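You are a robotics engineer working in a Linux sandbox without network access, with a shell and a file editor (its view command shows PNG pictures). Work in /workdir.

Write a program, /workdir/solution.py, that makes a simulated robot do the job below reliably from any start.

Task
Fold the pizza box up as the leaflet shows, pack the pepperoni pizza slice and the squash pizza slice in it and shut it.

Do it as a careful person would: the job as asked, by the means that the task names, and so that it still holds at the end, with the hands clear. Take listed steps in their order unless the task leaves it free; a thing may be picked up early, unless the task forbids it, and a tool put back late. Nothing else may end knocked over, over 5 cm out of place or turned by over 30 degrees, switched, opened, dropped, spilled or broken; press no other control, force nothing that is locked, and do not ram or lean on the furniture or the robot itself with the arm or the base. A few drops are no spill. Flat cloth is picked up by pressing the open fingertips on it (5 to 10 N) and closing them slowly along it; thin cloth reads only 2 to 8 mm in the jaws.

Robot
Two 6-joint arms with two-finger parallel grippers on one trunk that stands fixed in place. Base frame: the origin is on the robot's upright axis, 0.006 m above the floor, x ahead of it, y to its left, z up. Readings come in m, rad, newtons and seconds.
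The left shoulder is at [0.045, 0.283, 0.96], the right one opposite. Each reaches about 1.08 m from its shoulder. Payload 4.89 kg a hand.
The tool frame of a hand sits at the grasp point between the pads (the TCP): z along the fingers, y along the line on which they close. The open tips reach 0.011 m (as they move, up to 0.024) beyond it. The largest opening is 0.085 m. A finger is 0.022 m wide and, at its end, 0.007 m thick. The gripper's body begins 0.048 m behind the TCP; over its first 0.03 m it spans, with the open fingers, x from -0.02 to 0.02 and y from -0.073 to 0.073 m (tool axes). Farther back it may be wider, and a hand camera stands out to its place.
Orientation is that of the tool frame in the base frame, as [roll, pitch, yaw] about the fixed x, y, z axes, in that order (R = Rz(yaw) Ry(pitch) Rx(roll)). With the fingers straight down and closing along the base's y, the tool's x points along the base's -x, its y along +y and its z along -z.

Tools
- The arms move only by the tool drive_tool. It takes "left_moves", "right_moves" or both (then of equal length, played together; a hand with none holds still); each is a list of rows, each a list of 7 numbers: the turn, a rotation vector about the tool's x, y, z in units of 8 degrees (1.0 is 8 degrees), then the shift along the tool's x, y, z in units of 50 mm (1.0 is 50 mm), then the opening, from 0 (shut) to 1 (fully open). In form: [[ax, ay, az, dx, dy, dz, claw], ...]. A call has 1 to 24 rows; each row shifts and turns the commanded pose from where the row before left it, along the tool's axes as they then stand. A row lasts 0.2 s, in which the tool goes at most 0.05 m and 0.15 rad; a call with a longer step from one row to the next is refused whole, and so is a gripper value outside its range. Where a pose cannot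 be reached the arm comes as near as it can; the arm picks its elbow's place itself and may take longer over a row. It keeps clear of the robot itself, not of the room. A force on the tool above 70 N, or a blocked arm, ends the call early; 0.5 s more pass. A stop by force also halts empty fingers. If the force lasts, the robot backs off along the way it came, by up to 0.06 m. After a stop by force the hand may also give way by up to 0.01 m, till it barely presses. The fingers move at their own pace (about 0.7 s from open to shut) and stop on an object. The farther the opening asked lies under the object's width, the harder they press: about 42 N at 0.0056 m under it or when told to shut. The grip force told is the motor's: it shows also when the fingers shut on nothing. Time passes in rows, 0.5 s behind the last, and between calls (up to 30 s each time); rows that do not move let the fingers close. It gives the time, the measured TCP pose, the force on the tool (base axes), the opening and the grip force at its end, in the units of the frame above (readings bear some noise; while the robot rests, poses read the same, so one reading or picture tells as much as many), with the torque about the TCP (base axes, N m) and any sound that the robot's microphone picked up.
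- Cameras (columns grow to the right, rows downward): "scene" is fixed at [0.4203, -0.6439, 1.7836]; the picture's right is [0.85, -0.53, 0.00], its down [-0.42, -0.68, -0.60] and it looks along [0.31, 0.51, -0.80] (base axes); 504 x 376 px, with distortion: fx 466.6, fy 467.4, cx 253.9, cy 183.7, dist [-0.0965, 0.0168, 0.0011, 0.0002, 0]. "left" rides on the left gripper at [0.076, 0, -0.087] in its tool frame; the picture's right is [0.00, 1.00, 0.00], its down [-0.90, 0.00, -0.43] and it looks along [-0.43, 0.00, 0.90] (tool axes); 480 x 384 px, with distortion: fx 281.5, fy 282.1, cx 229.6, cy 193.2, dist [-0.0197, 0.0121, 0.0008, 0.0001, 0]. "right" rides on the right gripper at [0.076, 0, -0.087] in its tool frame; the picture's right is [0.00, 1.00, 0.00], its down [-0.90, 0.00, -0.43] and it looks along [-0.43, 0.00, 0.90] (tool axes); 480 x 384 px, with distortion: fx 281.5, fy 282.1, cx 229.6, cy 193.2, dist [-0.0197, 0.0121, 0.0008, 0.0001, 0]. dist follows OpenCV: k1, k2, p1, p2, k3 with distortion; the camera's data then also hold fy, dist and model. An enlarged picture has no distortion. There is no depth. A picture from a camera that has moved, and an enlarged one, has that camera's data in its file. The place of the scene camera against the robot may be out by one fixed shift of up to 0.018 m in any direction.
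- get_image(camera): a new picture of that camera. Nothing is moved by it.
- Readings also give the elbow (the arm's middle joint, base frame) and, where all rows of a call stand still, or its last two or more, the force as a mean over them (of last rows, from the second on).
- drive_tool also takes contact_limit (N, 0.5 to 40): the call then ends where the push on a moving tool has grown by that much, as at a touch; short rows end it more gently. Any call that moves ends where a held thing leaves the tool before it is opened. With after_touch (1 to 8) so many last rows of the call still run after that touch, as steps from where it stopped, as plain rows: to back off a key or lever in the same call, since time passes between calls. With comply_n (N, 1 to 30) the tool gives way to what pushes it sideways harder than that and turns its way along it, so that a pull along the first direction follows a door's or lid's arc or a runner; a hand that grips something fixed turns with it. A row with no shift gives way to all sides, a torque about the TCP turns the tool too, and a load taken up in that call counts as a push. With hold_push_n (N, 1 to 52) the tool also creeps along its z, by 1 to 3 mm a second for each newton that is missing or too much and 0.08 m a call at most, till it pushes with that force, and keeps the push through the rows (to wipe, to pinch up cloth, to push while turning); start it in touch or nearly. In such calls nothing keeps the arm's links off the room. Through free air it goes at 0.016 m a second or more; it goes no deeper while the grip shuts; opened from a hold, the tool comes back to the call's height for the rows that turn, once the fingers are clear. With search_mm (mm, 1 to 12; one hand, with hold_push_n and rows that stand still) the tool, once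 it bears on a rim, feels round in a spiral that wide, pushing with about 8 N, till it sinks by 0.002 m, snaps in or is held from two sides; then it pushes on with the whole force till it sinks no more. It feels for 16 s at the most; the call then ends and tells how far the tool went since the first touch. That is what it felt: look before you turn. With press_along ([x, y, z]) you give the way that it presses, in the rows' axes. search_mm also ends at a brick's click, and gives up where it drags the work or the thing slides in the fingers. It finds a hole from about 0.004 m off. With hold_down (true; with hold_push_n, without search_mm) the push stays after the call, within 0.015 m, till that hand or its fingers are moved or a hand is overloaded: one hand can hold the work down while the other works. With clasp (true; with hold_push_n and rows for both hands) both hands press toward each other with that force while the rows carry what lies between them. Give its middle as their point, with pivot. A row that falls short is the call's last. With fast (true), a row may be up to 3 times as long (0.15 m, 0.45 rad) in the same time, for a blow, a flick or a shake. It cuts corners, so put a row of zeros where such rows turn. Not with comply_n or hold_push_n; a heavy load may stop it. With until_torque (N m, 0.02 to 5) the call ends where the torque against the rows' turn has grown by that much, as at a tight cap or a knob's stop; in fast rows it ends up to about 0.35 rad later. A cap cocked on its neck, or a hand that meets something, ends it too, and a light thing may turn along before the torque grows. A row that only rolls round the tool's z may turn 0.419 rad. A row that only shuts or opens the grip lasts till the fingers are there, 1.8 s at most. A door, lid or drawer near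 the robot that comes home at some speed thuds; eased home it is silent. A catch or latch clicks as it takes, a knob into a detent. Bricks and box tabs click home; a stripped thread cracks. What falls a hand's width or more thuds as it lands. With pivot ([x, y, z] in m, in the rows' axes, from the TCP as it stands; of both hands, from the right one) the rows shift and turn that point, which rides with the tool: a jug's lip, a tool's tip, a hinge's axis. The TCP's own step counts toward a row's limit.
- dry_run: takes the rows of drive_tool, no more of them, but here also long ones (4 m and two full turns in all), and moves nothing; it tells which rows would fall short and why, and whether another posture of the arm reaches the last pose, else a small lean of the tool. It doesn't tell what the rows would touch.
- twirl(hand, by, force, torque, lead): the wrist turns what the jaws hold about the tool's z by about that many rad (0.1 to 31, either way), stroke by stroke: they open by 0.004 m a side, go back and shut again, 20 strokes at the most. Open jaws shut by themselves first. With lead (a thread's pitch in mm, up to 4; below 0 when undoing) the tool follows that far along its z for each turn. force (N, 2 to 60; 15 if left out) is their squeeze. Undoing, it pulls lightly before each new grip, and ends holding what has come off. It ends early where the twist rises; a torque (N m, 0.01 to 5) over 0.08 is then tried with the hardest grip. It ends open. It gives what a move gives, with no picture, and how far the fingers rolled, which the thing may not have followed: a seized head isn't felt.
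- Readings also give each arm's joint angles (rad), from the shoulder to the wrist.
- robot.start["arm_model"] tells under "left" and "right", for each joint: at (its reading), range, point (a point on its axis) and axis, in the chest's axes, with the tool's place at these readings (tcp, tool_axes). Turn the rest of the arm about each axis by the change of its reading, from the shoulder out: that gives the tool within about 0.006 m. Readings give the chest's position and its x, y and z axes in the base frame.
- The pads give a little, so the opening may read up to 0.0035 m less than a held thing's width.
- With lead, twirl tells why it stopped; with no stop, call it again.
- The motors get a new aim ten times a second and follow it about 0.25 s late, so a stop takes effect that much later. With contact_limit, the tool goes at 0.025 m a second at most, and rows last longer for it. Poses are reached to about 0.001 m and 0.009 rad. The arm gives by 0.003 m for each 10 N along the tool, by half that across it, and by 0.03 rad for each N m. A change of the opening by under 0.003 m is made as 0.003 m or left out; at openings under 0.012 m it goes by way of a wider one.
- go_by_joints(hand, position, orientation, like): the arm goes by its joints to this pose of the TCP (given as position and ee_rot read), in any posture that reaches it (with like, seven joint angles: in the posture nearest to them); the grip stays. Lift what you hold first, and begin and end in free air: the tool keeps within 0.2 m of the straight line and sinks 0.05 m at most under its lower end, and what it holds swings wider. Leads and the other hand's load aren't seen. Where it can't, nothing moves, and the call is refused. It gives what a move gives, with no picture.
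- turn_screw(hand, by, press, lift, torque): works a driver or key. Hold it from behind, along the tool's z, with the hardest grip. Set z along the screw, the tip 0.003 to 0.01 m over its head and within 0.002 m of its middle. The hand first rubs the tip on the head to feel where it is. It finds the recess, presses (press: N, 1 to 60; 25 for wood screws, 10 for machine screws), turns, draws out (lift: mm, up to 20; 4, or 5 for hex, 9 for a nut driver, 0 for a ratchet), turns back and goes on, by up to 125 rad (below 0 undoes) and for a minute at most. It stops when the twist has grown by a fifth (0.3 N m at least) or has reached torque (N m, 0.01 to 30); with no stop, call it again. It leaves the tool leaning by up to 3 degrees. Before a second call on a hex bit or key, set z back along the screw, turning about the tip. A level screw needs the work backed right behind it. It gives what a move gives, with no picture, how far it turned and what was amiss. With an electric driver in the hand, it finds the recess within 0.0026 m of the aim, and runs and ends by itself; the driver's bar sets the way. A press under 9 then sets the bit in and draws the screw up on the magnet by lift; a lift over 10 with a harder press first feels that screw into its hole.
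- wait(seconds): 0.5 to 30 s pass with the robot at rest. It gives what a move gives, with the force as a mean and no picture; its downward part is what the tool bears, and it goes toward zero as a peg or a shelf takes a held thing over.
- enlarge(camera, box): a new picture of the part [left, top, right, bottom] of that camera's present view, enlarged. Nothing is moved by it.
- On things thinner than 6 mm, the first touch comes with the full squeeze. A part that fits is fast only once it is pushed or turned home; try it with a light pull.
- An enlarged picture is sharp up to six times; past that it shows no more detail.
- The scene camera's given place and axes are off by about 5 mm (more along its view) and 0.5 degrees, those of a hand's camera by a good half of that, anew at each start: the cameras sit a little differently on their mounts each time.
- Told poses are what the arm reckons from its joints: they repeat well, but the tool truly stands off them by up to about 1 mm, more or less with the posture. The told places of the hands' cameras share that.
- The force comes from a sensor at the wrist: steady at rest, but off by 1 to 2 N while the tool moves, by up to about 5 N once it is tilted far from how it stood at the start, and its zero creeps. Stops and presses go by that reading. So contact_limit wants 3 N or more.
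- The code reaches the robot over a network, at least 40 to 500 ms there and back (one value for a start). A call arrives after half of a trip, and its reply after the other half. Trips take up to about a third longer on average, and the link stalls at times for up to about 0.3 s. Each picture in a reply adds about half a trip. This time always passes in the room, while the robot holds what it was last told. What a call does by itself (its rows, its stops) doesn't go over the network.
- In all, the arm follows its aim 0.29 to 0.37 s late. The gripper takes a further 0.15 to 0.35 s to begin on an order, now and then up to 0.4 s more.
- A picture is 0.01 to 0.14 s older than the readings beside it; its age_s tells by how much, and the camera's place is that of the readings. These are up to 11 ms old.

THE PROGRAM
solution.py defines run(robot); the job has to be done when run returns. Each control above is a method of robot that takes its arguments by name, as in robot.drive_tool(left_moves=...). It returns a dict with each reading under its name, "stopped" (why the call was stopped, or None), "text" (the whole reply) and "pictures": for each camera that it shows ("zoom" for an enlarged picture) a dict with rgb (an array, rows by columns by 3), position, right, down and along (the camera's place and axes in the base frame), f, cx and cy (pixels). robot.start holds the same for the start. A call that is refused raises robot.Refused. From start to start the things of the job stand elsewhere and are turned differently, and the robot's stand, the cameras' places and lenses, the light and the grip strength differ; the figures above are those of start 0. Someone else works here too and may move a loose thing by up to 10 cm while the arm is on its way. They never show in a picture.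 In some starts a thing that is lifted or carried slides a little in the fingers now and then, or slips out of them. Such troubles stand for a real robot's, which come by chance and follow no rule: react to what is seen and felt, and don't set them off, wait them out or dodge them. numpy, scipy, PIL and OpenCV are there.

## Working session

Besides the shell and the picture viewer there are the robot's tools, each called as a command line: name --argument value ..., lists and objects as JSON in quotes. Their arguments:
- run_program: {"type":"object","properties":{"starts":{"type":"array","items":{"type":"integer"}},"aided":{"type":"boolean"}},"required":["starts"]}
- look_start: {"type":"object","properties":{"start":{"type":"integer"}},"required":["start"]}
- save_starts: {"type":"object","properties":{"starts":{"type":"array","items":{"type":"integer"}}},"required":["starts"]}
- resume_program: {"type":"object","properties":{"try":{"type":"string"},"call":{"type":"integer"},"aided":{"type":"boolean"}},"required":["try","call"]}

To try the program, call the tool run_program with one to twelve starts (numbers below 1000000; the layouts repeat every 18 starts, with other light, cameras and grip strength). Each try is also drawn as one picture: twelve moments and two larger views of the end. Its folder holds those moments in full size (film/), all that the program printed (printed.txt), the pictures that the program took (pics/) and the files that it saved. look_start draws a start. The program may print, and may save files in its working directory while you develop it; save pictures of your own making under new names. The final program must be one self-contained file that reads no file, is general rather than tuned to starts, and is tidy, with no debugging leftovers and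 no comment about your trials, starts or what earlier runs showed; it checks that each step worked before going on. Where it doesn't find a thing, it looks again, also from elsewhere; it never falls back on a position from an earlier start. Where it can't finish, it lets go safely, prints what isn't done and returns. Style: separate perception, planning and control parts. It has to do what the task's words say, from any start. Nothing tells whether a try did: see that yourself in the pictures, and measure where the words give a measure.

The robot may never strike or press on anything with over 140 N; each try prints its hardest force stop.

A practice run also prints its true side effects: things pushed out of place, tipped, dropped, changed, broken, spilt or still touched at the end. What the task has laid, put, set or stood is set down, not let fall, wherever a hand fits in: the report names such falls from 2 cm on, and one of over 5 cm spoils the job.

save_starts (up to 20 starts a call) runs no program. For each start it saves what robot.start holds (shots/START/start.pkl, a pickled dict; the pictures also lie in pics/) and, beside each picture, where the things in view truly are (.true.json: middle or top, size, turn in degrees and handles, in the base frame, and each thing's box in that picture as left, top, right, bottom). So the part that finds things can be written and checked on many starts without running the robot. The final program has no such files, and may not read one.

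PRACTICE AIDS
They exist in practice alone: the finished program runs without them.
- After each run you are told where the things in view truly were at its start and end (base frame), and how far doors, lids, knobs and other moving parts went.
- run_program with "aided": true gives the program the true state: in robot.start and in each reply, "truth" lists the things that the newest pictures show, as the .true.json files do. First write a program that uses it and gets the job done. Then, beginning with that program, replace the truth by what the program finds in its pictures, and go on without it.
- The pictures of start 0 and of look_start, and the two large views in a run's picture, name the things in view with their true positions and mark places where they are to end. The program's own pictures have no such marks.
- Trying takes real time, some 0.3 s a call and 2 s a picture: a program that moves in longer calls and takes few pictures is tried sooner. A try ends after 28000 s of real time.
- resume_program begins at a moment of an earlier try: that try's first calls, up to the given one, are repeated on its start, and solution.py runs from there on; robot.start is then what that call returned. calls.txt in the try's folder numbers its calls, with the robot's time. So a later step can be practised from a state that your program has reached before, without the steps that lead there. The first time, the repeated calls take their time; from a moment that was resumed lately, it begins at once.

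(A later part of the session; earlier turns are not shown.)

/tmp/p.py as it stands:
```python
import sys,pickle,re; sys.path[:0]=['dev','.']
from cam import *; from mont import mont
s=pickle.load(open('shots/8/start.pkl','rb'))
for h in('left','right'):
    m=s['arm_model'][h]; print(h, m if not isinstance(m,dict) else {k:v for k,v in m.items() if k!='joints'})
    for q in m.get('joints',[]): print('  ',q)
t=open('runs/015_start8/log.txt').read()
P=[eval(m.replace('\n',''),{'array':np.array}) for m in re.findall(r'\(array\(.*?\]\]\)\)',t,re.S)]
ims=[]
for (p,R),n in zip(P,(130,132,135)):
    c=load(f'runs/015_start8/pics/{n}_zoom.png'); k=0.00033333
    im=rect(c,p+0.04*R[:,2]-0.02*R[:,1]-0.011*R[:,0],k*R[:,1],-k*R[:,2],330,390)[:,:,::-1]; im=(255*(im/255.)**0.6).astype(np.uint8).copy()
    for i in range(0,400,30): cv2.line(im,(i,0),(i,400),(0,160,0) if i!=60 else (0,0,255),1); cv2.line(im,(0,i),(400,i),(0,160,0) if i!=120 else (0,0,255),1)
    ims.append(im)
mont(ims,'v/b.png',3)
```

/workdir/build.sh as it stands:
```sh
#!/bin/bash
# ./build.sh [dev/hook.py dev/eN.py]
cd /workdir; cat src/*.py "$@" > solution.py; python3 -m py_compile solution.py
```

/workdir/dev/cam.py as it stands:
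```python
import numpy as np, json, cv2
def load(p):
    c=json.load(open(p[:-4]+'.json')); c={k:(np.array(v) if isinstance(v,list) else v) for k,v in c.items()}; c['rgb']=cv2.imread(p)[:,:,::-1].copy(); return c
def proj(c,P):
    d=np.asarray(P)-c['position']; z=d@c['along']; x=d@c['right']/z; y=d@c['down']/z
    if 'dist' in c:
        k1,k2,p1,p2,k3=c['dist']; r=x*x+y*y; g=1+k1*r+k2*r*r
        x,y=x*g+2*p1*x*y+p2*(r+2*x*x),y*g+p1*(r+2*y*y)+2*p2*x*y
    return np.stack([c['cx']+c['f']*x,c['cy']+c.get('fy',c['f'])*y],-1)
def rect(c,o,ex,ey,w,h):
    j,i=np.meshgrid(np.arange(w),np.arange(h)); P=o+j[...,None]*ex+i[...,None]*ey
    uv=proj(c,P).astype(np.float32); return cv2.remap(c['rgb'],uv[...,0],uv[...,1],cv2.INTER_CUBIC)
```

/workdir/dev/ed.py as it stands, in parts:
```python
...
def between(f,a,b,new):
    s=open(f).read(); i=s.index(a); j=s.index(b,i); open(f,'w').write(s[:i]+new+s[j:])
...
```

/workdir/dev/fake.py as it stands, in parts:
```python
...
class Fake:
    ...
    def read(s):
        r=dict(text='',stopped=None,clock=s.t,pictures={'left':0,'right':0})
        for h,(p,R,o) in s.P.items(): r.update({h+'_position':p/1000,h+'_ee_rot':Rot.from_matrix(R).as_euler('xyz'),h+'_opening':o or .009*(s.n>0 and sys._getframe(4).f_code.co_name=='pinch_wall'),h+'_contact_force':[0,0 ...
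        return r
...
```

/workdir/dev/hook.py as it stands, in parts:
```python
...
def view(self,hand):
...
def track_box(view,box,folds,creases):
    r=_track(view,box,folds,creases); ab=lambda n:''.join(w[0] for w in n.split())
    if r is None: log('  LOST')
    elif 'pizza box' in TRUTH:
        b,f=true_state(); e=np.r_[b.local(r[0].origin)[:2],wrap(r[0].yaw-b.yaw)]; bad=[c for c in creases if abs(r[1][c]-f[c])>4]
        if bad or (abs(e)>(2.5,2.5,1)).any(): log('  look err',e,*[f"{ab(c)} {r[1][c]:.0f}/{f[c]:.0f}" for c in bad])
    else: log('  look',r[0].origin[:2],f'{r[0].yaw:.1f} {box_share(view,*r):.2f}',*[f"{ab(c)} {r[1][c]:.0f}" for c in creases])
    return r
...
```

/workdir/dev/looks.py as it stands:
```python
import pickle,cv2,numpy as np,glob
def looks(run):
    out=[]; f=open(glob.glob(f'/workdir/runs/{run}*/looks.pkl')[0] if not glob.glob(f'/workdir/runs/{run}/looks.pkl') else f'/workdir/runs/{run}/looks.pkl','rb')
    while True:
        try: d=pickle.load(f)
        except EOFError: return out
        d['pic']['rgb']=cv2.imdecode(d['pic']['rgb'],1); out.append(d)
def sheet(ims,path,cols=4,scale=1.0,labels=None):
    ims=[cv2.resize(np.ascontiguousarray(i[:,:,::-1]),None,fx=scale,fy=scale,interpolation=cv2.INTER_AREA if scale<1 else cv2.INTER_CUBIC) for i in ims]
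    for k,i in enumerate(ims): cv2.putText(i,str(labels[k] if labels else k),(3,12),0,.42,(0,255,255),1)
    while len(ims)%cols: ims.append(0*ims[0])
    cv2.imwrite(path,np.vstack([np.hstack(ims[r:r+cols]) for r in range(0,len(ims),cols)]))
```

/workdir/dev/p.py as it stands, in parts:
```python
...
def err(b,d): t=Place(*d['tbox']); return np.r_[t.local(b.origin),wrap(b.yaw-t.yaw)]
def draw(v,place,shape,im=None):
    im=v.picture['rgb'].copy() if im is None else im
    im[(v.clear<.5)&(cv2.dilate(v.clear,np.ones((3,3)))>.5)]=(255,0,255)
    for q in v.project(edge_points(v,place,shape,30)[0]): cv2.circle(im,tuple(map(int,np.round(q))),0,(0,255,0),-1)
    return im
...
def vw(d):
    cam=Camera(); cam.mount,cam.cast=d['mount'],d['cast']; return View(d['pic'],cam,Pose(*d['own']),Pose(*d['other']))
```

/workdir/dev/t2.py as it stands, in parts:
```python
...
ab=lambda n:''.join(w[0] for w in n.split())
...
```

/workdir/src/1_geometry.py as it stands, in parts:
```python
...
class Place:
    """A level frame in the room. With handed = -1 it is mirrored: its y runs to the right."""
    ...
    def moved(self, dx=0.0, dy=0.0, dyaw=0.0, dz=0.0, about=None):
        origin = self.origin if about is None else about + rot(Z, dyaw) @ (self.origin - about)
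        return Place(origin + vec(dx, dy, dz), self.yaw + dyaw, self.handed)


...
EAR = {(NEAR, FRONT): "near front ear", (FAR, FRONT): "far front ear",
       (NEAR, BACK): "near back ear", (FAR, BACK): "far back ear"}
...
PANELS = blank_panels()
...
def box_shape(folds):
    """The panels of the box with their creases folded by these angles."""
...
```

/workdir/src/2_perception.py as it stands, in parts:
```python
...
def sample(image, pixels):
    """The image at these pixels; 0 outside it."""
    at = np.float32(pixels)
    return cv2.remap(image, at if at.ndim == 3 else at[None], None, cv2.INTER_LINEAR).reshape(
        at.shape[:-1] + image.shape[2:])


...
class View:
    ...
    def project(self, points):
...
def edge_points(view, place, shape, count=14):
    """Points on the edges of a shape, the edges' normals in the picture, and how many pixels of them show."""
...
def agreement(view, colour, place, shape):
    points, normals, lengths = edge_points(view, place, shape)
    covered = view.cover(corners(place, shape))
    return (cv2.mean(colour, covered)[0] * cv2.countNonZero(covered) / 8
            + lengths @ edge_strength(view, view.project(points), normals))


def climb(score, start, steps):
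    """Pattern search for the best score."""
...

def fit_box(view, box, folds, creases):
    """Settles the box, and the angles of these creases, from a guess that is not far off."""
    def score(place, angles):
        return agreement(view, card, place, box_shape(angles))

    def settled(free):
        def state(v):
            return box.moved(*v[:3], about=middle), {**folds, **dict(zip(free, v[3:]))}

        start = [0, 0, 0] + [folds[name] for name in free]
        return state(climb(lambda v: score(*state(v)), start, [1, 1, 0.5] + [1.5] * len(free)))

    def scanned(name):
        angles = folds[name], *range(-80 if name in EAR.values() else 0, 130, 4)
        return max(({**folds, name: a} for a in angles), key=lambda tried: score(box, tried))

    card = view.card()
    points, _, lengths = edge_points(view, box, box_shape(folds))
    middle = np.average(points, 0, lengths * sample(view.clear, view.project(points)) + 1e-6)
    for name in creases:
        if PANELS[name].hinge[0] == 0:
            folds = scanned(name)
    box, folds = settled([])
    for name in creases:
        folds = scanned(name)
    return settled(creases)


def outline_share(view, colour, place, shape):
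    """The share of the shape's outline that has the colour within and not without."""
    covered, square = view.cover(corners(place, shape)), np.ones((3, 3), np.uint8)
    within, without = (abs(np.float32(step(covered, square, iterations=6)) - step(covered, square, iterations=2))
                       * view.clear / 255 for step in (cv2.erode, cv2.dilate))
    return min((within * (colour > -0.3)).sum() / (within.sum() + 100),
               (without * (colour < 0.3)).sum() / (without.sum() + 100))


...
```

```bash
cd /workdir && cat dev/t2.py; cat dev/p.py; cat dev/hook.py; cat dev/sum.py; cat dev/res.sh; cat dev/ed.py; ls runs | tail -12
```

```text
"""all recorded box looks: error statistics of track_box.  python3 dev/t2.py 050"""
exec(open('/workdir/dev/p.py').read())
import glob,os
from multiprocessing import Pool
cv2.setNumThreads(1)
def one(r):
    out=[]
    for d in looks(r):
        if d['tag'].endswith('/look') and 'tbox' in d:
            t=time.process_time(); v=vw(d); b,f=track_box(v,Place(*d['box']),d['folds'],d['creases'])
            names=set(d['creases'])|{'back wall'}
            out.append((d['tag'].split('/')[0]+('+' if d['creases'] else ''),r,d['n'],err(b,d)[[0,1,3]],{c:f[c]-d['tfolds'][c] for c in names},time.process_time()-t))
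    return out
R=[os.path.basename(p) for a in sys.argv[1:] for p in sorted(glob.glob(f'/workdir/runs/{a}*'))]
with Pool(2) as P_: A=sum(P_.map(one,R),[])
ab=lambda n:''.join(w[0] for w in n.split())
for c in dict.fromkeys(a[0] for a in A):
    B=[a for a in A if a[0]==c]; E=np.array([a[3] for a in B]); F={}
    for a in B:
        for k,e in a[4].items(): F.setdefault(ab(k),[]).append(e)
    print(f'{c:17}',len(B),'mean',E.mean(0),'max',abs(E).max(0),*[f'{k}{min(e):+.0f}{max(e):+.0f}' for k,e in sorted(F.items())],f'{np.mean([a[5] for a in B]):.1f}s')
"""offline perception check on recorded looks"""
import sys,time; sys.path.insert(0,'/workdir/dev')
from looks import *
from fake import source
G=source(); globals().update(G); np.set_printoptions(precision=1,suppress=True,linewidth=200)
def mk(d,m): return View(d['pic'],m[d['hand']],Pose(*d['own']),Pose(*d['other']))
def err(b,d): t=Place(*d['tbox']); return np.r_[t.local(b.origin),wrap(b.yaw-t.yaw)]
def draw(v,place,shape,im=None):
    im=v.picture['rgb'].copy() if im is None else im
    im[(v.clear<.5)&(cv2.dilate(v.clear,np.ones((3,3)))>.5)]=(255,0,255)
    for q in v.project(edge_points(v,place,shape,30)[0]): cv2.circle(im,tuple(map(int,np.round(q))),0,(0,255,0),-1)
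    return im
def calib(L,show=True):
    S=[d for d in L if d['tag'].startswith('survey')]; m={h:Camera() for h in ('left','right')}; V=[mk(d,m) for d in S]; t=time.time()
    b=find_blank(V[:2]); e0=err(b,S[0]); b.origin[2]=S[0]['tbox'][0][2]-.5; t1=time.time()
    b=calibrate(V[:6],b)
    if show: print('find',e0,f'{t1-t:.1f}s cal',err(b,S[0]),m['left'].mount,m['right'].mount,f'{time.time()-t1:.1f}s')
    return b,m,V

def vw(d):
    cam=Camera(); cam.mount,cam.cast=d['mount'],d['cast']; return View(d['pic'],cam,Pose(*d['own']),Pose(*d['other']))

# ---------------- development hooks
import sys
np.set_printoptions(precision=1, suppress=True, linewidth=200)
_LOG=open('log.txt','w')
def log(*a): print(*a,file=_LOG,flush=True)
TRUTH={}; VERBOSE=[True]
AB={'left side':'LS','right side':'RS','left front ear':'LF','right front ear':'RF','left back ear':'LB','right back ear':'RB','front wall':'FW','wall top':'WT','inner wall':'IW','back wall':'BW','lid':'LD','left lid wing':'LW','right lid wing':'RW','lid flap':'FL'}
EDGES={0:(0.807,0.09,0.59,-0.092),1:(0.854,-0.034,0.712,0),2:(0.754,-0.165,0.5775,0.048),3:(0.782,-0.147,0.6585,0.1),4:(0.779,-0.059,0.6335,0.064),5:(0.759,-0.118,0.6335,0.072),6:(0.752,0.1,0.5655,-0.108),7:(0.744,-0.084,0.6,-0.008),8:(0.808,-0.02,0.6075,-0.064),9:(0.777,-0.021,0.631,-0.068),10:(0.81,0.094,0.6,-0.1),11:(0.82,-0.015,0.641,0.02),12:(0.864,-0.084,0.6505,0.112),13:(0.807,0.05,0.5875,-0.112),14:(0.754,-0.02,0.602,-0.004),15:(0.741,0.014,0.616,-0.108),16:(0.799,0.129,0.655,-0.112),17:(0.77,0.101,0.5515,0.02)}
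class Spy:
    """logs every call: only the hinge angles / box pose that changed"""
    def __init__(s,robot):
        s._r=robot; s.start=robot.start; s.Refused=robot.Refused; s.n=0; s.seen={}; s.note(robot.start,'start',{})
    def note(s,r,name,kw):
        for t in r.get('truth') or []: TRUTH[t['name'].replace('pizza box ','')]=dict(t,t=s.n)
        out=[]
        for k,v in AB.items():
            if k in TRUTH and abs(TRUTH[k]['now']-s.seen.get(k,0))>1.5: s.seen[k]=TRUTH[k]['now']; out.append(f"{v}{s.seen[k]:.0f}")
        for k in ('pizza box','pepperoni pizza slice','squash pizza slice'):
            if k in TRUTH:
                b=TRUTH[k]; q=np.array([*(1000*np.array(b['centre'])),b['yaw'],b.get('tilt',0)])
                if np.abs(q-s.seen.get(k,0)).max()>1.2: s.seen[k]=q; out.append(k[:3]+str(np.int32(np.round(q)).tolist()).replace(' ',''))
        for h in ('left','right'):
            if h+'_moves' in kw:
                f=np.array(r[h+'_contact_force'])
                if np.linalg.norm(f)>4: out.append(h[0].upper()+str(np.int32(np.round(f)).tolist()).replace(' ',''))
                if r[h+'_grasp_force']>1.5 and r[h+'_opening']>.001: out.append(f"grip {1000*r[h+'_opening']:.1f}/{r[h+'_grasp_force']}")
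        if name in ('drive_tool','wait'):
            out+=['>>'+l[:220] for l in r['text'].split('\n') if not l.startswith(('clock','left_','right_','chest','left joints','right joints'))]
        f=sys._getframe(2)
        while f.f_back and f.f_code.co_name in ('drive','go','press','wait','call','<lambda>','both','shot','let_up'): f=f.f_back
        if out and VERBOSE[0]: log(s.n,f.f_code.co_name[:14],' '.join(out))
    def __getattr__(s,name):
        def call(**kw):
            r=getattr(s._r,name)(**kw); s.n+=1; s.note(r,name,kw); return r
        return call
def true_box():
    T=TRUTH; b=T['pizza box']; c=1000*np.array(b['centre'])
    M={'left side':(-86.5,0),'right side':(86.5,0),'front wall':(0,-91.5),'back wall':(0,91.5)}
    if abs(T.get('back wall',{'now':0})['now'])<2: M.update({'lid':(0,139.4),'lid flap':(0,312.7),'left lid wing':(-82.1,226.4),'right lid wing':(82.1,226.4)})
    ct=cos(b.get('tilt',0)) if T.get('back wall',{'now':0})['now']>9 else 1
    M={k:(x,91.5+(y-91.5)*ct) for k,(x,y) in M.items()}
    ks=[k for k in M if k in T and T[k]['t']==b['t']]
    a=np.array([91.5j*(1-ct)]+[complex(*M[k]) for k in ks]); w=np.array([complex(*c[:2])]+[1000*complex(*T[k]['pivot'][:2]) for k in ks])
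    q=((w-w.mean())*np.conj(a-a.mean())).sum()+3000*np.exp(1j*np.radians(b['yaw'])); q/=abs(q); o=w.mean()-q*a.mean(); yaw=np.degrees(np.angle(q))
    return Place((o.real,o.imag,1000*np.mean(b['foot_top_z']+[b['centre'][2]])),wrap(yaw,180),1 if abs(yaw)<90 else -1)
def true_state():
    box=true_box(); b=TRUTH['pizza box']
    if 'z' not in TRUTH: TRUTH['z']=box.origin[2]; TRUTH['start']=box
    box.origin[2]=TRUTH['z']; n,f=('left','right') if box.handed>0 else ('right','left'); folds={'base':0.0}
    for k in PANELS:
        if k!='base': folds[k]=TRUTH.get(k.replace('near',n).replace('far',f).replace('wing','lid wing').replace('flap','lid flap'),{'now':0})['now']
    if folds['back wall']>9: folds['base']=b.get('tilt',0); folds['back wall']-=folds['base']
    return box,folds
def true_edge():
    box=TRUTH['start']; e=min(EDGES.values(),key=lambda e:np.hypot(e[0]*1000-box.origin[0],e[1]*1000-box.origin[1]))
    return Place((1000*e[2],0,box.origin[2]),-np.degrees(np.arctan(e[3])),box.handed)
def true_slice(kind):
    t=TRUTH[kind+' pizza slice']; return Place(1000*vec(*t['centre'][:2],t['foot_top_z'][0]),t['yaw'])
import pickle
_view=Job.view; LOOKS=[]
def view(self,hand):
    A=self.arms; pic=A.picture(hand); A.picture=lambda h: pic
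    try: v=_view(self,hand)
    finally: del A.picture
    f=sys._getframe(1); tag=[]
    while f.f_code.co_name not in('run','attempt') and f.f_back: tag.append(f.f_code.co_name); f=f.f_back
    pl=lambda b: b and (b.origin.tolist(),float(b.yaw),b.handed)
    d=dict(n=A.robot.n,tag='/'.join(tag[::-1]),hand=hand,pic=dict(pic,rgb=cv2.imencode('.png',pic['rgb'])[1]),own=tuple(A.measured(hand)),other=tuple(A.measured(HANDS[hand=='left'])),box=pl(self.box),folds=dict(self.folds),mount=self.cameras[hand].mount,cast=self.cameras[hand].cast,creases=sys._getframe(1).f_locals.get('creases'))
    if 'pizza box' in TRUTH:
        b,fo=true_state(); d.update(tbox=pl(b),tfolds=fo,slices={k:TRUTH.get(k+' pizza slice') for k in ('pepperoni','squash')})
    with open('looks.pkl','ab') as o: pickle.dump(d,o)
    return v
Job.view=view
_track=track_box
def track_box(view,box,folds,creases):
    r=_track(view,box,folds,creases); ab=lambda n:''.join(w[0] for w in n.split())
    if r is None: log('  LOST')
    elif 'pizza box' in TRUTH:
        b,f=true_state(); e=np.r_[b.local(r[0].origin)[:2],wrap(r[0].yaw-b.yaw)]; bad=[c for c in creases if abs(r[1][c]-f[c])>4]
        if bad or (abs(e)>(2.5,2.5,1)).any(): log('  look err',e,*[f"{ab(c)} {r[1][c]:.0f}/{f[c]:.0f}" for c in bad])
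    else: log('  look',r[0].origin[:2],f'{r[0].yaw:.1f} {box_share(view,*r):.2f}',*[f"{ab(c)} {r[1][c]:.0f}" for c in creases])
    return r
Trouble.__init__=lambda s,m: (log('TROUBLE',m),Exception.__init__(s,m))[1]
_att=Job.attempt
def attempt(self,step):
    n=self.arms.robot.n; k=getattr(self,'k',0); self.k=k+1; log('==',k,self.steps()[k][0],'call',n,'t',self.arms.reading['clock'])
    pl=lambda b: b and (b.origin.tolist(),float(b.yaw),b.handed)
    pickle.dump(dict(n=n,box=pl(self.box),edge=pl(self.edge),folds=self.folds,cams={h:vars(c) for h,c in self.cameras.items()},aim={h:tuple(p) for h,p in self.arms.aim.items()},pressing=self.arms.pressing,clicks=self.arms.clicks,z=TRUTH.get('z')),open(f'state{k}.pkl','wb'))
    return _att(self,step)
Job.attempt=attempt
def resumed(robot,state,k,stop=99):
    S=pickle.loads(state); job=Job(robot); job.k=k; job.box=Place(*S['box']); job.edge=S['edge'] and Place(*S['edge']); job.folds=S['folds']; robot.n=S['n']
    for h in HANDS: vars(job.cameras[h]).update(S['cams'][h]); job.arms.aim[h]=Pose(*S['aim'][h])
    job.arms.pressing=S['pressing']; job.arms.clicks=S['clicks']
    if S['z']: TRUTH['z']=S['z']
    for name,step in job.steps()[k:stop]:
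        if job.attempt(step): return print('gave up',name)
    return job
_run=run
def run(robot):
    s=Spy(robot)
    if 'pizza box' in TRUTH: true_state()
    try: _run(s)
    except Exception:
        import traceback; log(traceback.format_exc()); print('CRASH')
"""compact summary of aided/unaided run logs: python3 dev/sum.py 042"""
import sys,glob,re
for d in sorted(glob.glob(f'/workdir/runs/{sys.argv[1]}*')):
    S={}; mx={}; out=[]; k=None; piz=None; p0=None; F=0; errs=[0,0,0]
    want={2:'RS LS',3:'RS LS',4:'RB LB',5:'RF LF',6:'WT',7:'BW LD LW',9:'RW LW',10:'FL BW',13:'BW LD FL'}
    def flush():
        global F
        if k is None: return
        t=[f"{n}{S.get(n,0)}" for n in want.get(k,'').split() if k!=2]
        if piz and p0 and k not in (1,14):
            m=[a-b for a,b in zip(piz,p0)]; m[3]=(m[3]+180)%360-180
            if max(abs(m[0]),abs(m[1]))>5 or abs(m[3])>2: t.append(f'mv{m[0]},{m[1]},{m[3]}')
        if F>(36 if k==6 else 24): t.append(f'F{F}')
        if t: out.append(f"{k}:"+','.join(t))
        F=0
    for l in open(d+'/log.txt'):
        if l.startswith('=='): flush(); k=int(l.split()[1]); p0=piz; continue
        if l.startswith(('TROUBLE','  LOST','Traceback','NOTE')): out.append(f'\n   [{k}] '+l.strip()[:110]); continue
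        if 'look err' in l:
            e=[abs(float(v)) for v in re.search(r'\[(.*?)\]',l).group(1).split()]; errs=[max(a,b) for a,b in zip(errs,e)]; continue
        if 'left the tool' in l: out.append(f'({k}:left-tool)')
        if 'heard' in l: out.append('('+l.split('heard: ')[1].strip()[:30]+')')
        for n,v in re.findall(r' ([A-Z]{2})(-?\d+)',l): S[n]=int(v)
        m=re.search(r'piz\[(.*?)\]',l)
        if m: piz=[int(v) for v in m.group(1).split(',')]
        for f in re.findall(r' [LR]\[(.*?)\]',l): F=max(F,int(sum(int(v)**2 for v in f.split(','))**.5))
    flush(); print(d.split('/')[-1],' '.join(out),'err',errs)
#!/bin/bash
# dev/res.sh RUN STEP [STOP] [extra.py]: builds solution.py that resumes RUN at step STEP; prints the call number
cd /workdir; python3 - "$@" <<'P'
import sys,pickle
b=open(f'runs/{sys.argv[1]}/state{sys.argv[2]}.pkl','rb').read(); print('call',pickle.loads(b)['n'])
open('/tmp/res.py','w').write(f"\nSTATE={b!r}\n_run=lambda s: resumed(s,STATE,{sys.argv[2]},{sys.argv[3] if len(sys.argv)>3 else 99})\n")
P
./build.sh dev/hook.py /tmp/res.py $4
def sub(f,a,b):
    s=open(f).read(); assert s.count(a)==1,(f,a,s.count(a)); open(f,'w').write(s.replace(a,b))
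def between(f,a,b,new):
    s=open(f).read(); i=s.index(a); j=s.index(b,i); open(f,'w').write(s[:i]+new+s[j:])
G,V,P,C,J=['/workdir/src/'+n+'.py' for n in ('1_geometry','2_perception','3_planning','4_control','5_job')]
047_start33
048_start33
049_start33
050_start37
050_start38
050_start39
050_start40
050_start41
050_start42
050_start43
050_start52
050_start53
```

```bash
cd /workdir && cut -c1-220 runs/050_start37/log.txt | head -120
```

```text
0 run piz[854,-34,751,30,0] pep[896,-441,769,-7,0] squ[915,-342,769,-14,0]
== 0 find the blank call 0 t 0.0
19 survey R[-2,-1,8]
== 1 slide the blank to the table's edge call 22 t 37.3
32 push piz[759,-10,751,6,0] R[4,1,5]
33 push piz[735,-3,751,0,0] R[4,1,5]
== 2 fold up the far side call 37 t 59.5
40 hold R[2,-3,20]
42 swing_by_rim LS6 RS41 BW13 RW4 piz[760,-3,815,0,45]
43 swing_by_rim RS52 piz[775,-5,831,2,58]
45 start_far_flap LS1 RS15 FW2 BW3 piz[737,-3,774,0,15]
47 hold RS21 BW-0 RW1 piz[734,-3,751,0,0]
49 hold R[3,-4,18]
53 fold_long_flap RS143 RF-15 RB-15 FW0 piz[731,-3,751,1,0] L[14,-2,7]
54 sink RS146 RF-26 RB-26 L[4,0,15]
55 sink RS148 RF-31 RB-31 L[1,0,18]
56 sink RS150 RF-42 RB-42 L[0,1,17]
57 sink RS158 RF-69 RB-69 L[-1,0,15]
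58 fold_long_flap RF-71 RB-71
59 fold_long_flap RS93 RF-38 RB-38
  look err [ 0.9 -3.6  0.2]
== 3 fold up the near side call 61 t 128.3
  look err [ 0.8 -3.6  0.2]
64 swing_by_rim LS143 LF-15 LB-15 piz[737,-3,751,-1,0] L[-15,2,10]
65 sink LS147 LF-29 LB-29 L[-8,0,16]
66 sink LS151 LF-44 LB-44 L[-5,0,16]
67 sink LS158 LF-68 LB-68 L[-1,0,13]
68 fold_long_flap LF-70 LB-70
69 fold_long_flap LS93 LF-38 LB-38
  look err [ 0.9 -4.5  0.2] nfe 3/-38 nbe -29/-38
== 4 fold in the back ears call 71 t 152.3
  look err [ 0.9 -4.5  0.1]
74 fold_ears RS84 RB168 piz[734,-3,751,1,0]
76 fold_ears RB97
78 fold_ears LS85 LB165 piz[739,-3,751,-3,0]
80 fold_ears LB96
  look err [-3.7 -4.7 -0.7] ns 91/85 fs 80/84 nbe 6/95 fbe 86/97
83 fold_ears LS74 L[2,-1,8] grip 61.2/2.6
84 fold_ears LS78 LB172 piz[741,-4,751,-6,0]
86 fold_ears LB102
  look err [-1.5 -3.8 -0.2] nbe 95/102 fbe 87/97
== 5 fold in the front ears call 88 t 204.9
89 fly piz[739,-3,751,-6,0]
92 hold L[0,-3,18]
96 fold_ears RS89 RF146
98 fold_ears RS86 RF84
100 fold_ears LS88 LF146
102 fold_ears LS86 LF84
  look err [ 1.6 -0.2  0.2] nfe 93/84
== 6 roll the front wall over the ears call 104 t 252.6
107 swing_by_rim LF89 RF89 FW88 WT-12 IW-31 R[-3,-3,-2]
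109 raise_end_wall LF84 RF84 FW44 WT0 IW-12 piz[741,-2,751,-5,0]
111 straighten_sid LS92 LF88
113 straighten_sid RS92 RF88
115 roll_over LF90 RF90 FW91 WT38 IW19 R[3,-5,4]
116 roll_over WT59 R[1,-5,3]
117 roll_over WT68 IW33 R[2,-4,5] grip 54.1/1.6
118 roll_over WT72 IW45 R[1,0,5] grip 48.3/2.3
119 roll_over WT86 R[2,-1,3]
120 roll_over FW88 WT97 IW48
121 roll_over IW56 R[1,2,4] grip 28.9/1.7
122 pinch_wall WT95 IW64 R[-1,6,8] grip 23.5/26.4
123 pinch_wall WT72 IW102 R[0,3,9] grip 13.9/23.1
124 pinch_wall FW90 IW110 grip 9.2/31.8
125 pinch_wall WT77 IW102
127 seat_tabs WT91 IW88 R[-7,-1,32] >>heard: click, click
130 fly piz[739,-3,751,-6,0]
  look err [ 0.7 -3.8  0. ] fw 97/89
== 7 raise the back wall and the lid call 132 t 319.9
135 hold R[2,-1,18]
137 swing_by_rim BW86 LD-9 LW17 piz[741,-4,751,-7,0] L[-5,6,-2]
139 raise_end_wall BW34 LD-1 LW6
  look err [ 0.7 -5.  -0. ]
== 8 fold up the far wing call 143 t 356.0
146 hold BW29 piz[741,7,793,-7,27]
147 hold piz[741,8,795,-7,28] L[-2,0,19]
148 swing_by_rim >>right hand out of reach, approached as far as the arm can: row 13 (row 13: the arm would meet the other arm; short by 0.01 m and 0.035 rad)
TROUBLE a pose is out of reach
149 withdraw >>right hand out of reach, approached as far as the arm can: row 1 (row 1: the arm would meet the other arm; short by 0.014 m and 0.0 rad)
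TROUBLE a pose is out of reach
  look err [ 1.4 -4.5  0. ]
152 swing_by_rim >>right hand out of reach, approached as far as the arm can: row 13 (row 13: the arm would meet the other arm; short by 0.006 m and 0.035 rad)
TROUBLE a pose is out of reach
153 withdraw >>right hand out of reach, approached as far as the arm can: row 1 (row 1: the arm would meet the other arm; short by 0.014 m and 0.0 rad)
TROUBLE a pose is out of reach
  look err [ 1.5 -3.4  0.2]
156 swing_by_rim >>right hand out of reach, approached as far as the arm can: row 13 (row 13: the arm would meet the other arm; short by 0.006 m and 0.035 rad)
TROUBLE a pose is out of reach
157 withdraw >>right hand out of reach, approached as far as the arm can: row 1 (row 1: the arm would meet the other arm; short by 0.014 m and 0.0 rad)
TROUBLE a pose is out of reach
  look err [ 1.2 -3.9  0.2]
160 swing_by_rim >>right hand out of reach, approached as far as the arm can: row 13 (row 13: the arm would meet the other arm; short by 0.007 m and 0.035 rad)
TROUBLE a pose is out of reach
161 withdraw >>right hand out of reach, approached as far as the arm can: row 1 (row 1: the arm would meet the other arm; short by 0.014 m and 0.0 rad)
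TROUBLE a pose is out of reach
  look err [ 1.2 -3.9  0.2]
164 swing_by_rim >>right hand out of reach, approached as far as the arm can: row 13 (row 13: the arm would meet the other arm; short by 0.007 m and 0.035 rad)
TROUBLE a pose is out of reach
165 withdraw >>right hand out of reach, approached as far as the arm can: row 1 (row 1: the arm would meet the other arm; short by 0.014 m and 0.0 rad)
TROUBLE a pose is out of reach
```

```bash
cd /workdir && cat > /tmp/a.py <<'E'
exec(open('/workdir/dev/p.py').read())
import glob,os
for r in [os.path.basename(p) for p in sorted(glob.glob('/workdir/runs/050*'))]:
    o=[]
    for d in looks(r):
        if d['tag'].endswith('/look') and 'tbox' in d:
            t=d['tfolds']; f=d['folds']
            s=f"{d['tag'][:9]}:{t['back wall']:.1f},{t['lid']:.1f},{t['near wing']:.0f},{t['far wing']:.0f},{t['flap']:.0f},{t['front wall']:.0f},{t['base']:.0f}"
            if not o or o[-1][10:]!=s[10:]: o.append(s)
    print(r,*o)
E
python3 /tmp/a.py
```

```text
050_start37 survey/lo:0.0,-0.0,-0,-0,0,0,0 slide_to_:0.0,-0.0,-0,0,0,-0,0 fold_side:0.0,-0.0,-0,1,0,1,0 fold_side:0.1,-0.1,-0,1,0,0,0 fold_ears:0.0,-0.0,-0,1,0,0,0 fold_ears:0.0,-0.0,-0,1,0,-0,0 fold_fron:-0.0,0.0,-0,1,0,89,0 raise_lid:34.0,-0.7,6,1,0,89,0
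050_start38 survey/lo:-0.0,0.0,0,0,0,0,0 slide_to_:-0.0,0.0,0,-0,0,0,0 slide_to_:-0.0,0.0,0,0,0,-0,0 fold_side:4.5,-1.4,0,1,0,1,0 fold_side:2.8,-1.4,0,1,0,0,0 fold_side:2.8,-1.6,-0,1,0,0,0 fold_ears:2.0,-1.0,-0,1,0,0,0 fold_ears:2.2,-1.0,-0,1,0,0,0 fold_ears:2.2,-1.1,-0,1,0,-0,0 fold_fron:2.3,-1.2,-0,1,0,89,0 raise_lid:33.6,-0.7,5,1,0,89,0 fold_wing:0.3,0.0,5,22,0,89,28 fold_wing:0.3,0.0,5,95,0,89,28 fold_wing:-0.2,0.0,5,95,0,89,28 fold_wing:-0.2,0.0,96,95,0,89,28 fold_flap:-0.2,-0.0,96,95,0,89,24 fold_flap:-0.3,-0.0,96,95,76,89,24 pack/pack:24.5,-1.4,96,95,76,89,0 pack/pack:24.8,-1.4,96,95,76,89,0 pack/pack:24.9,-1.4,96,95,76,89,0 shut/lid_:87.5,92.8,96,95,87,89,0
050_start39 survey/lo:-0.0,-0.0,0,-0,0,0,0 slide_to_:0.0,0.0,0,0,0,-0,0 fold_side:4.5,-1.5,0,2,0,1,0 fold_side:2.9,-1.5,0,1,0,0,0 fold_side:2.8,-1.6,-0,1,0,0,0 fold_ears:1.9,-1.0,-0,1,0,0,0 fold_ears:2.1,-1.0,-0,1,0,0,0 fold_ears:2.1,-1.1,-0,1,0,-0,0 fold_fron:2.3,-1.2,-0,1,0,89,0 raise_lid:32.7,-0.7,7,1,0,89,0 fold_wing:-0.5,0.0,7,22,0,89,28 fold_wing:-0.5,0.0,6,97,0,89,28 fold_wing:-0.2,0.0,6,97,0,89,27 fold_wing:-0.2,0.0,96,97,0,89,27 fold_flap:0.2,-0.0,96,97,0,89,23 fold_flap:0.3,-0.0,96,97,75,89,23 pack/pack:24.2,-1.4,96,97,75,89,0 pack/pack:24.4,-1.4,96,97,75,89,0 shut/lid_:87.4,92.5,96,97,87,89,0 push_back:87.4,92.3,96,97,87,89,0
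050_start40 survey/lo:0.0,-0.0,0,0,0,0,0 slide_to_:0.0,0.0,0,0,0,-0,0 fold_side:3.7,-1.4,0,1,0,1,0 fold_side:2.6,-1.5,0,1,0,0,0 fold_side:2.6,-1.7,-0,1,0,0,0 fold_ears:1.9,-1.0,-0,1,0,0,0 fold_ears:2.0,-1.0,-0,1,0,0,0 fold_ears:2.0,-1.1,-0,1,0,-0,0 fold_fron:2.1,-1.3,-0,1,0,89,0 raise_lid:33.2,-0.7,5,1,0,89,0 fold_wing:0.1,0.0,5,22,0,89,28 fold_wing:0.1,0.0,5,94,0,89,28 fold_wing:-0.5,0.0,5,94,0,89,28 fold_wing:-0.5,0.0,97,94,0,89,28 fold_flap:-0.2,-0.0,97,94,0,89,24 fold_flap:-0.1,-0.0,97,94,77,89,24 pack/pack:24.8,-1.4,97,94,77,89,0 pack/pack:25.3,-1.6,97,94,77,89,0 shut/lid_:87.5,92.8,97,94,87,89,0 push_back:87.4,92.3,97,94,87,89,0
050_start41 survey/lo:0.0,-0.0,0,0,0,0,0 slide_to_:0.0,0.0,0,0,0,-0,0 fold_side:4.6,-1.4,0,1,0,1,0 fold_side:3.0,-1.5,0,1,0,0,0 fold_side:2.7,-1.6,-0,1,0,0,0 fold_ears:2.2,-0.9,-0,1,0,0,0 fold_ears:2.3,-0.9,-0,1,0,0,0 fold_ears:2.3,-1.0,-0,1,0,-0,0 fold_fron:2.5,-1.1,-0,1,0,89,0 raise_lid:33.8,-0.7,6,1,0,89,0 fold_wing:0.3,0.0,6,22,0,89,28 fold_wing:0.3,0.0,6,96,0,89,28 fold_wing:-0.2,0.0,6,96,0,89,28 fold_wing:-0.2,0.0,93,96,0,89,28 fold_flap:0.4,-0.0,93,96,0,89,24 fold_flap:0.3,-0.0,93,96,77,89,24 pack/pack:25.3,-1.4,93,96,77,89,0 pack/pack:25.5,-1.4,93,96,77,89,0 pack/pack:25.6,-1.4,93,96,77,89,0 shut/lid_:87.5,93.0,93,96,87,89,0 push_back:87.4,92.3,93,96,87,89,0
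050_start42 survey/lo:0.0,-0.0,0,-0,0,0,0 slide_to_:0.0,0.0,0,0,0,-0,0 fold_side:4.5,-1.5,0,1,0,1,0 fold_side:2.8,-1.5,0,1,0,0,0 fold_side:2.9,-1.5,0,1,0,0,0 fold_side:2.7,-1.6,-0,1,0,0,0 fold_ears:2.1,-1.0,-0,1,0,0,0 fold_ears:2.2,-1.0,-0,1,0,0,0 fold_ears:2.2,-1.1,-0,1,0,-0,0 fold_fron:2.3,-1.3,-0,1,0,89,0 raise_lid:33.1,-0.7,5,1,0,89,0 fold_wing:-0.3,0.0,5,23,0,89,28 fold_wing:-0.3,0.0,5,96,0,89,28 fold_wing:0.1,0.0,5,96,0,89,27 fold_wing:0.1,0.0,93,96,0,89,27 fold_flap:-0.3,-0.0,93,96,0,89,24 fold_flap:-0.3,-0.0,93,96,76,89,24 pack/pack:24.4,-1.4,93,96,76,89,0 pack/pack:24.6,-1.4,93,96,76,89,0 shut/lid_:87.5,92.8,93,96,87,89,0 push_back:87.4,92.6,93,96,87,89,0
050_start43 survey/lo:0.0,-0.0,0,0,0,0,0 slide_to_:0.0,0.0,0,0,0,-0,0 fold_side:4.9,-1.4,-0,2,0,1,0 fold_side:3.0,-1.5,-0,1,0,0,0 fold_side:2.9,-1.6,-0,1,0,0,0 fold_ears:2.1,-1.0,-0,1,0,0,0 fold_ears:2.2,-1.1,-0,1,0,0,0 fold_ears:2.2,-1.1,-0,1,0,-0,0 fold_fron:2.3,-1.1,-0,1,0,-0,0 fold_fron:2.4,-1.3,-0,1,0,89,0 raise_lid:33.9,-0.7,4,1,0,89,0 fold_wing:-0.4,0.0,4,22,0,89,29 fold_wing:-0.4,0.0,4,94,0,89,29 fold_wing:0.0,0.0,4,94,0,89,28 fold_wing:0.0,0.0,96,94,0,89,28 fold_flap:-0.4,-0.0,96,94,0,89,26 fold_flap:-0.5,-0.0,96,94,78,89,26 pack/pack:26.1,-1.4,96,94,78,89,0 pack/pack:26.2,-1.4,96,94,78,89,0 shut/lid_:87.5,92.8,95,94,87,89,0 push_back:87.4,92.5,95,94,87,89,0
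050_start52 survey/lo:0.0,-0.0,0,-0,0,0,0 slide_to_:0.0,0.0,0,0,0,-0,0 fold_side:4.0,-1.5,0,1,0,1,0 fold_side:2.7,-1.5,0,1,0,0,0 fold_side:2.7,-1.6,-0,1,0,0,0 fold_ears:2.1,-1.0,-0,1,0,0,0 fold_ears:2.2,-1.1,-0,1,0,0,0 fold_ears:2.2,-1.1,-0,1,0,-0,0 fold_fron:2.3,-1.2,-0,1,0,89,0 raise_lid:33.7,-0.7,4,1,0,89,0 fold_wing:0.3,0.0,4,23,0,89,28 fold_wing:0.3,0.0,4,94,0,89,28 fold_wing:-0.2,0.0,4,94,0,89,28 fold_wing:-0.2,0.0,95,94,0,89,28 fold_flap:-0.2,-0.0,95,94,0,89,26 fold_flap:-0.3,-0.0,95,94,75,89,26 pack/pack:26.1,-1.4,95,94,75,89,0 pack/pack:26.3,-1.4,95,94,75,89,0 shut/lid_:87.4,92.7,95,94,87,89,0
050_start53 survey/lo:0.0,-0.0,0,0,0,0,0 slide_to_:0.0,-0.0,0,-0,0,0,0 slide_to_:0.0,0.0,0,0,0,-0,0 fold_side:4.6,-1.4,0,1,0,1,0 fold_side:2.9,-1.4,0,1,0,0,0 fold_side:2.7,-1.5,0,1,0,0,0 fold_ears:2.1,-1.0,-0,1,0,0,0 fold_ears:2.2,-1.0,-0,1,0,0,0 fold_ears:2.3,-1.1,-0,1,0,0,0 fold_fron:2.4,-1.3,-0,1,0,89,0 raise_lid:33.4,-0.7,2,1,0,89,0 fold_wing:0.0,0.0,1,23,0,89,28 fold_wing:0.0,0.0,1,96,0,89,28 fold_wing:-0.4,0.0,1,96,0,89,28 fold_wing:-0.4,0.0,94,96,0,89,28 fold_flap:-0.3,-0.0,94,96,0,89,26 fold_flap:-0.4,-0.0,94,96,77,89,26 pack/pack:26.0,-1.4,94,96,77,89,0 shut/lid_:87.5,92.8,94,96,87,89,0 push_back:87.4,92.3,94,96,87,89,0
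```

```bash
cd /workdir && cp -r src /tmp/src_before && python3 - <<'E'
exec(open('dev/ed.py').read())
between(V,'def fit_box','def outline_share','''def fit_box(view, box, folds, creases):
    """Settles the box, the bend of its back crease and the angles of these creases, from a guess that is near."""
    def score(state):
        return agreement(view, card, state[0], box_shape(state[1]))

    def settled(angles, free):
        def state(v):
            return box.moved(*v[:3], about=middle), {**angles, **dict(zip(free, v[3:]))}

        start = [0, 0, 0] + [angles[name] for name in free]
        return state(climb(lambda v: score(state(v)), start, [1, 1, 0.5] + [1.5] * len(free)))

    def scanned(name):
        angles = folds[name], *range(-80 if name in EAR.values() else 0, 130, 4)
        return max(((box, {**folds, name: a}) for a in angles), key=score)[1]

    card = view.card()
    points, _, lengths = edge_points(view, box, box_shape(folds))
    middle = np.average(points, 0, lengths * sample(view.clear, view.project(points)) + 1e-6)
    for name in creases:
        if PANELS[name].hinge[0] == 0:
            folds = scanned(name)
    raised = max("base", "back wall", key=folds.get)
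    bends = {max(folds[raised] + more, 0.5) for more in (-3, -1.5, 0, 1.5, 3)} if folds[raised] else {0.0}
    box, folds = max((settled({**folds, raised: bend}, []) for bend in bends), key=score)
    for name in creases:
        folds = scanned(name)
    return settled(folds, creases)


''')
E
./build.sh dev/hook.py; time python3 dev/t2.py 050
```

```text
survey            9 mean [1.2 0.2 0. ] max [1.7 0.9 0.5] bw+0+0 0.3s
slide_to_edge     18 mean [ 0.8  0.2 -0. ] max [1.9 1.4 0.5] bw+0+0 0.3s
fold_side         18 mean [ 0.7  0.4 -0.1] max [1.3 2.1 0.6] bw-1+0 1.0s
fold_side+        18 mean [ 0.7  0.7 -0. ] max [1.2 2.  0.4] bw-1+0 fbe-3+1 ffe-1+3 fs+0+1 nbe-1+3 nfe-0+40 ns-3-2 1.7s
fold_ears         18 mean [ 0.2 -0.1 -0.1] max [1.9 1.3 0.8] bw-2+6 1.2s
fold_ears+        19 mean [-0.7 -0.  -0.2] max [7.4 1.9 1.7] bw-1+4 fbe-7+2 ffe+1+4 fs-10+3 nbe-2+5 nfe+0+10 ns-1+9 1.9s
fold_front_wall+  18 mean [ 0.6  0.  -0.1] max [1.7 1.7 0.4] bw-1+4 fw-2+3 1.3s
raise_lid+        9 mean [ 0.7 -1.5 -0. ] max [1.7 5.2 0.5] bw+0+1 1.4s
fold_wing         16 mean [0.7 1.1 0.1] max [2.3 2.5 0.7] bw-0+0 1.1s
fold_wing+        16 mean [0.8 1.  0. ] max [2.3 2.2 0.6] bw-0+0 fw-5-1 nw-6-0 1.4s
fold_flap         8 mean [-0.4  0.7 -0.3] max [2.4 1.1 0.4] bw-0+0 1.5s
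fold_flap+        8 mean [-0.4 -0.4 -0.2] max [1.7 4.9 0.6] bw-0+0 f-6+6 2.2s
pack+             32 mean [ 1.  -1.1 -0.1] max [2.  1.7 0.7] bw-3-0 1.7s
shut+             16 mean [ 1.1 -1.4 -0.1] max [1.8 2.1 0.5] bw-3-1 l-1+3 1.8s
push_back+        8 mean [ 0.5 -1.6 -0.2] max [1.2 2.5 0.4] bw-3-1 l-1+15 1.6s
real	2m50.729s
user	5m15.927s
sys	0m0.219s
```

```bash
cd /workdir && cat >> dev/t2.py <<'E'
for a in A:
    if (abs(a[3])>(2.6,2.6,1)).any() or max(map(abs,a[4].values()))>8: print(a[0],a[1],a[2],a[3],{ab(k):round(e) for k,e in a[4].items() if abs(e)>2})
E
cat > /tmp/b.py <<'E'
exec(open('/workdir/dev/p.py').read())
ims=[]
for d in looks('050_start37'):
    if d['tag'].endswith('/look') and d['n']>60 and d['n']<145:
        v=vw(d); b,f=track_box(v,Place(*d['box']),d['folds'],d['creases'])
        print(d['n'],d['tag'],'prior',err(Place(*d['box']),d),'fit',err(b,d),{k:(round(f[k]),round(d['tfolds'][k])) for k in f if abs(f[k]-d['tfolds'][k])>2}, round(agreement(v,v.card(),b,box_shape(f))), round(agreement(v,v.card(),Place(*d['tbox']),box_shape(d['tfolds']))))
        if abs(err(b,d)).max()>2.5: ims.append(draw(v,b,box_shape(f)))
cv2.imwrite('/tmp/o.png',cv2.resize(np.hstack(ims[:3]),None,fx=1.4,fy=1.4)[...,::-1])
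E
python3 /tmp/b.py
```

```text
61 fold_side/fold_long_flap/look prior [ 3.1 -2.  -0.6 -1.3] fit [ 0.6  1.5 -0.6 -0. ] {'far back ear': (-41, -38)} 8288 8225
62 fold_side/fold_long_flap/look prior [ 0.8 -3.6 -0.6  0.2] fit [ 0.5  0.9 -0.6  0. ] {'far front ear': (-41, -38), 'far back ear': (-36, -38)} 8275 8247
71 fold_side/fold_long_flap/look prior [-4.8 -2.9 -0.6  2.2] fit [ 1.   1.  -0.6  0.2] {'far front ear': (-41, -38), 'far back ear': (-36, -38)} 6392 6313
72 fold_ears/look prior [ 0.9 -4.5 -0.6  0.1] fit [ 0.8  1.1 -0.6  0.1] {'near front ear': (3, -38), 'near back ear': (-29, -38), 'far front ear': (-41, -38), 'far back ear': (-36, -38)} 6340 6329
82 fold_ears/look prior [-0.5 -4.5 -0.6  2.3] fit [-3.2  1.5 -0.6 -0.7] {'near side': (89, 85), 'near front ear': (3, -38), 'near back ear': (99, 95), 'far side': (81, 84), 'far front ear': (-41, -38)} 6639 6710
88 fold_ears/look prior [-5.5 -4.6 -0.6  2.3] fit [-7.4  0.6 -0.6 -1.7] {'near side': (87, 78), 'near front ear': (3, -38), 'near back ear': (105, 102), 'far side': (74, 84), 'far front ear': (-41, -38), 'far back ear': (92, 97)} 6433 6749
94 fold_ears/look prior [-0.2 -4.7 -0.6 -0.1] fit [-0.3 -0.5 -0.6  0.1] {'back wall': (6, 0), 'near side': (80, 78), 'near front ear': (3, -38), 'near back ear': (95, 102), 'far front ear': (-41, -38), 'far back ear': (87, 97)} 3783 3888
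104 fold_ears/look prior [-0.5 -0.6 -0.6 -0. ] fit [ 1.6 -0.2 -0.6  0.2] {'back wall': (3, 0), 'near front ear': (93, 84), 'near back ear': (95, 102), 'far front ear': (86, 84), 'far back ear': (87, 97)} 3778 3675
105 fold_front_wall/look prior [ 1.6 -0.2 -0.6  0.2] fit [ 1.7 -0.3 -0.6 -0. ] {'back wall': (3, 0), 'near front ear': (93, 84), 'near back ear': (95, 102), 'far front ear': (86, 84), 'far back ear': (87, 97)} 3769 3670
132 fold_front_wall/look prior [ 2.  -0.4 -0.6 -0.6] fit [-1.6  1.1 -0.6 -0.4] {'near front ear': (93, 90), 'near back ear': (95, 102), 'far front ear': (86, 90), 'far back ear': (87, 97)} 7206 7302
143 raise_lid/look prior [-0.2 -3.  -0.6  1.6] fit [ 0.8 -5.2 -0.6  0.1] {'front wall': (97, 89), 'near wing': (0, 6), 'near front ear': (93, 90), 'near back ear': (95, 102), 'far front ear': (86, 90), 'far back ear': (87, 97)} 8151 8283
```

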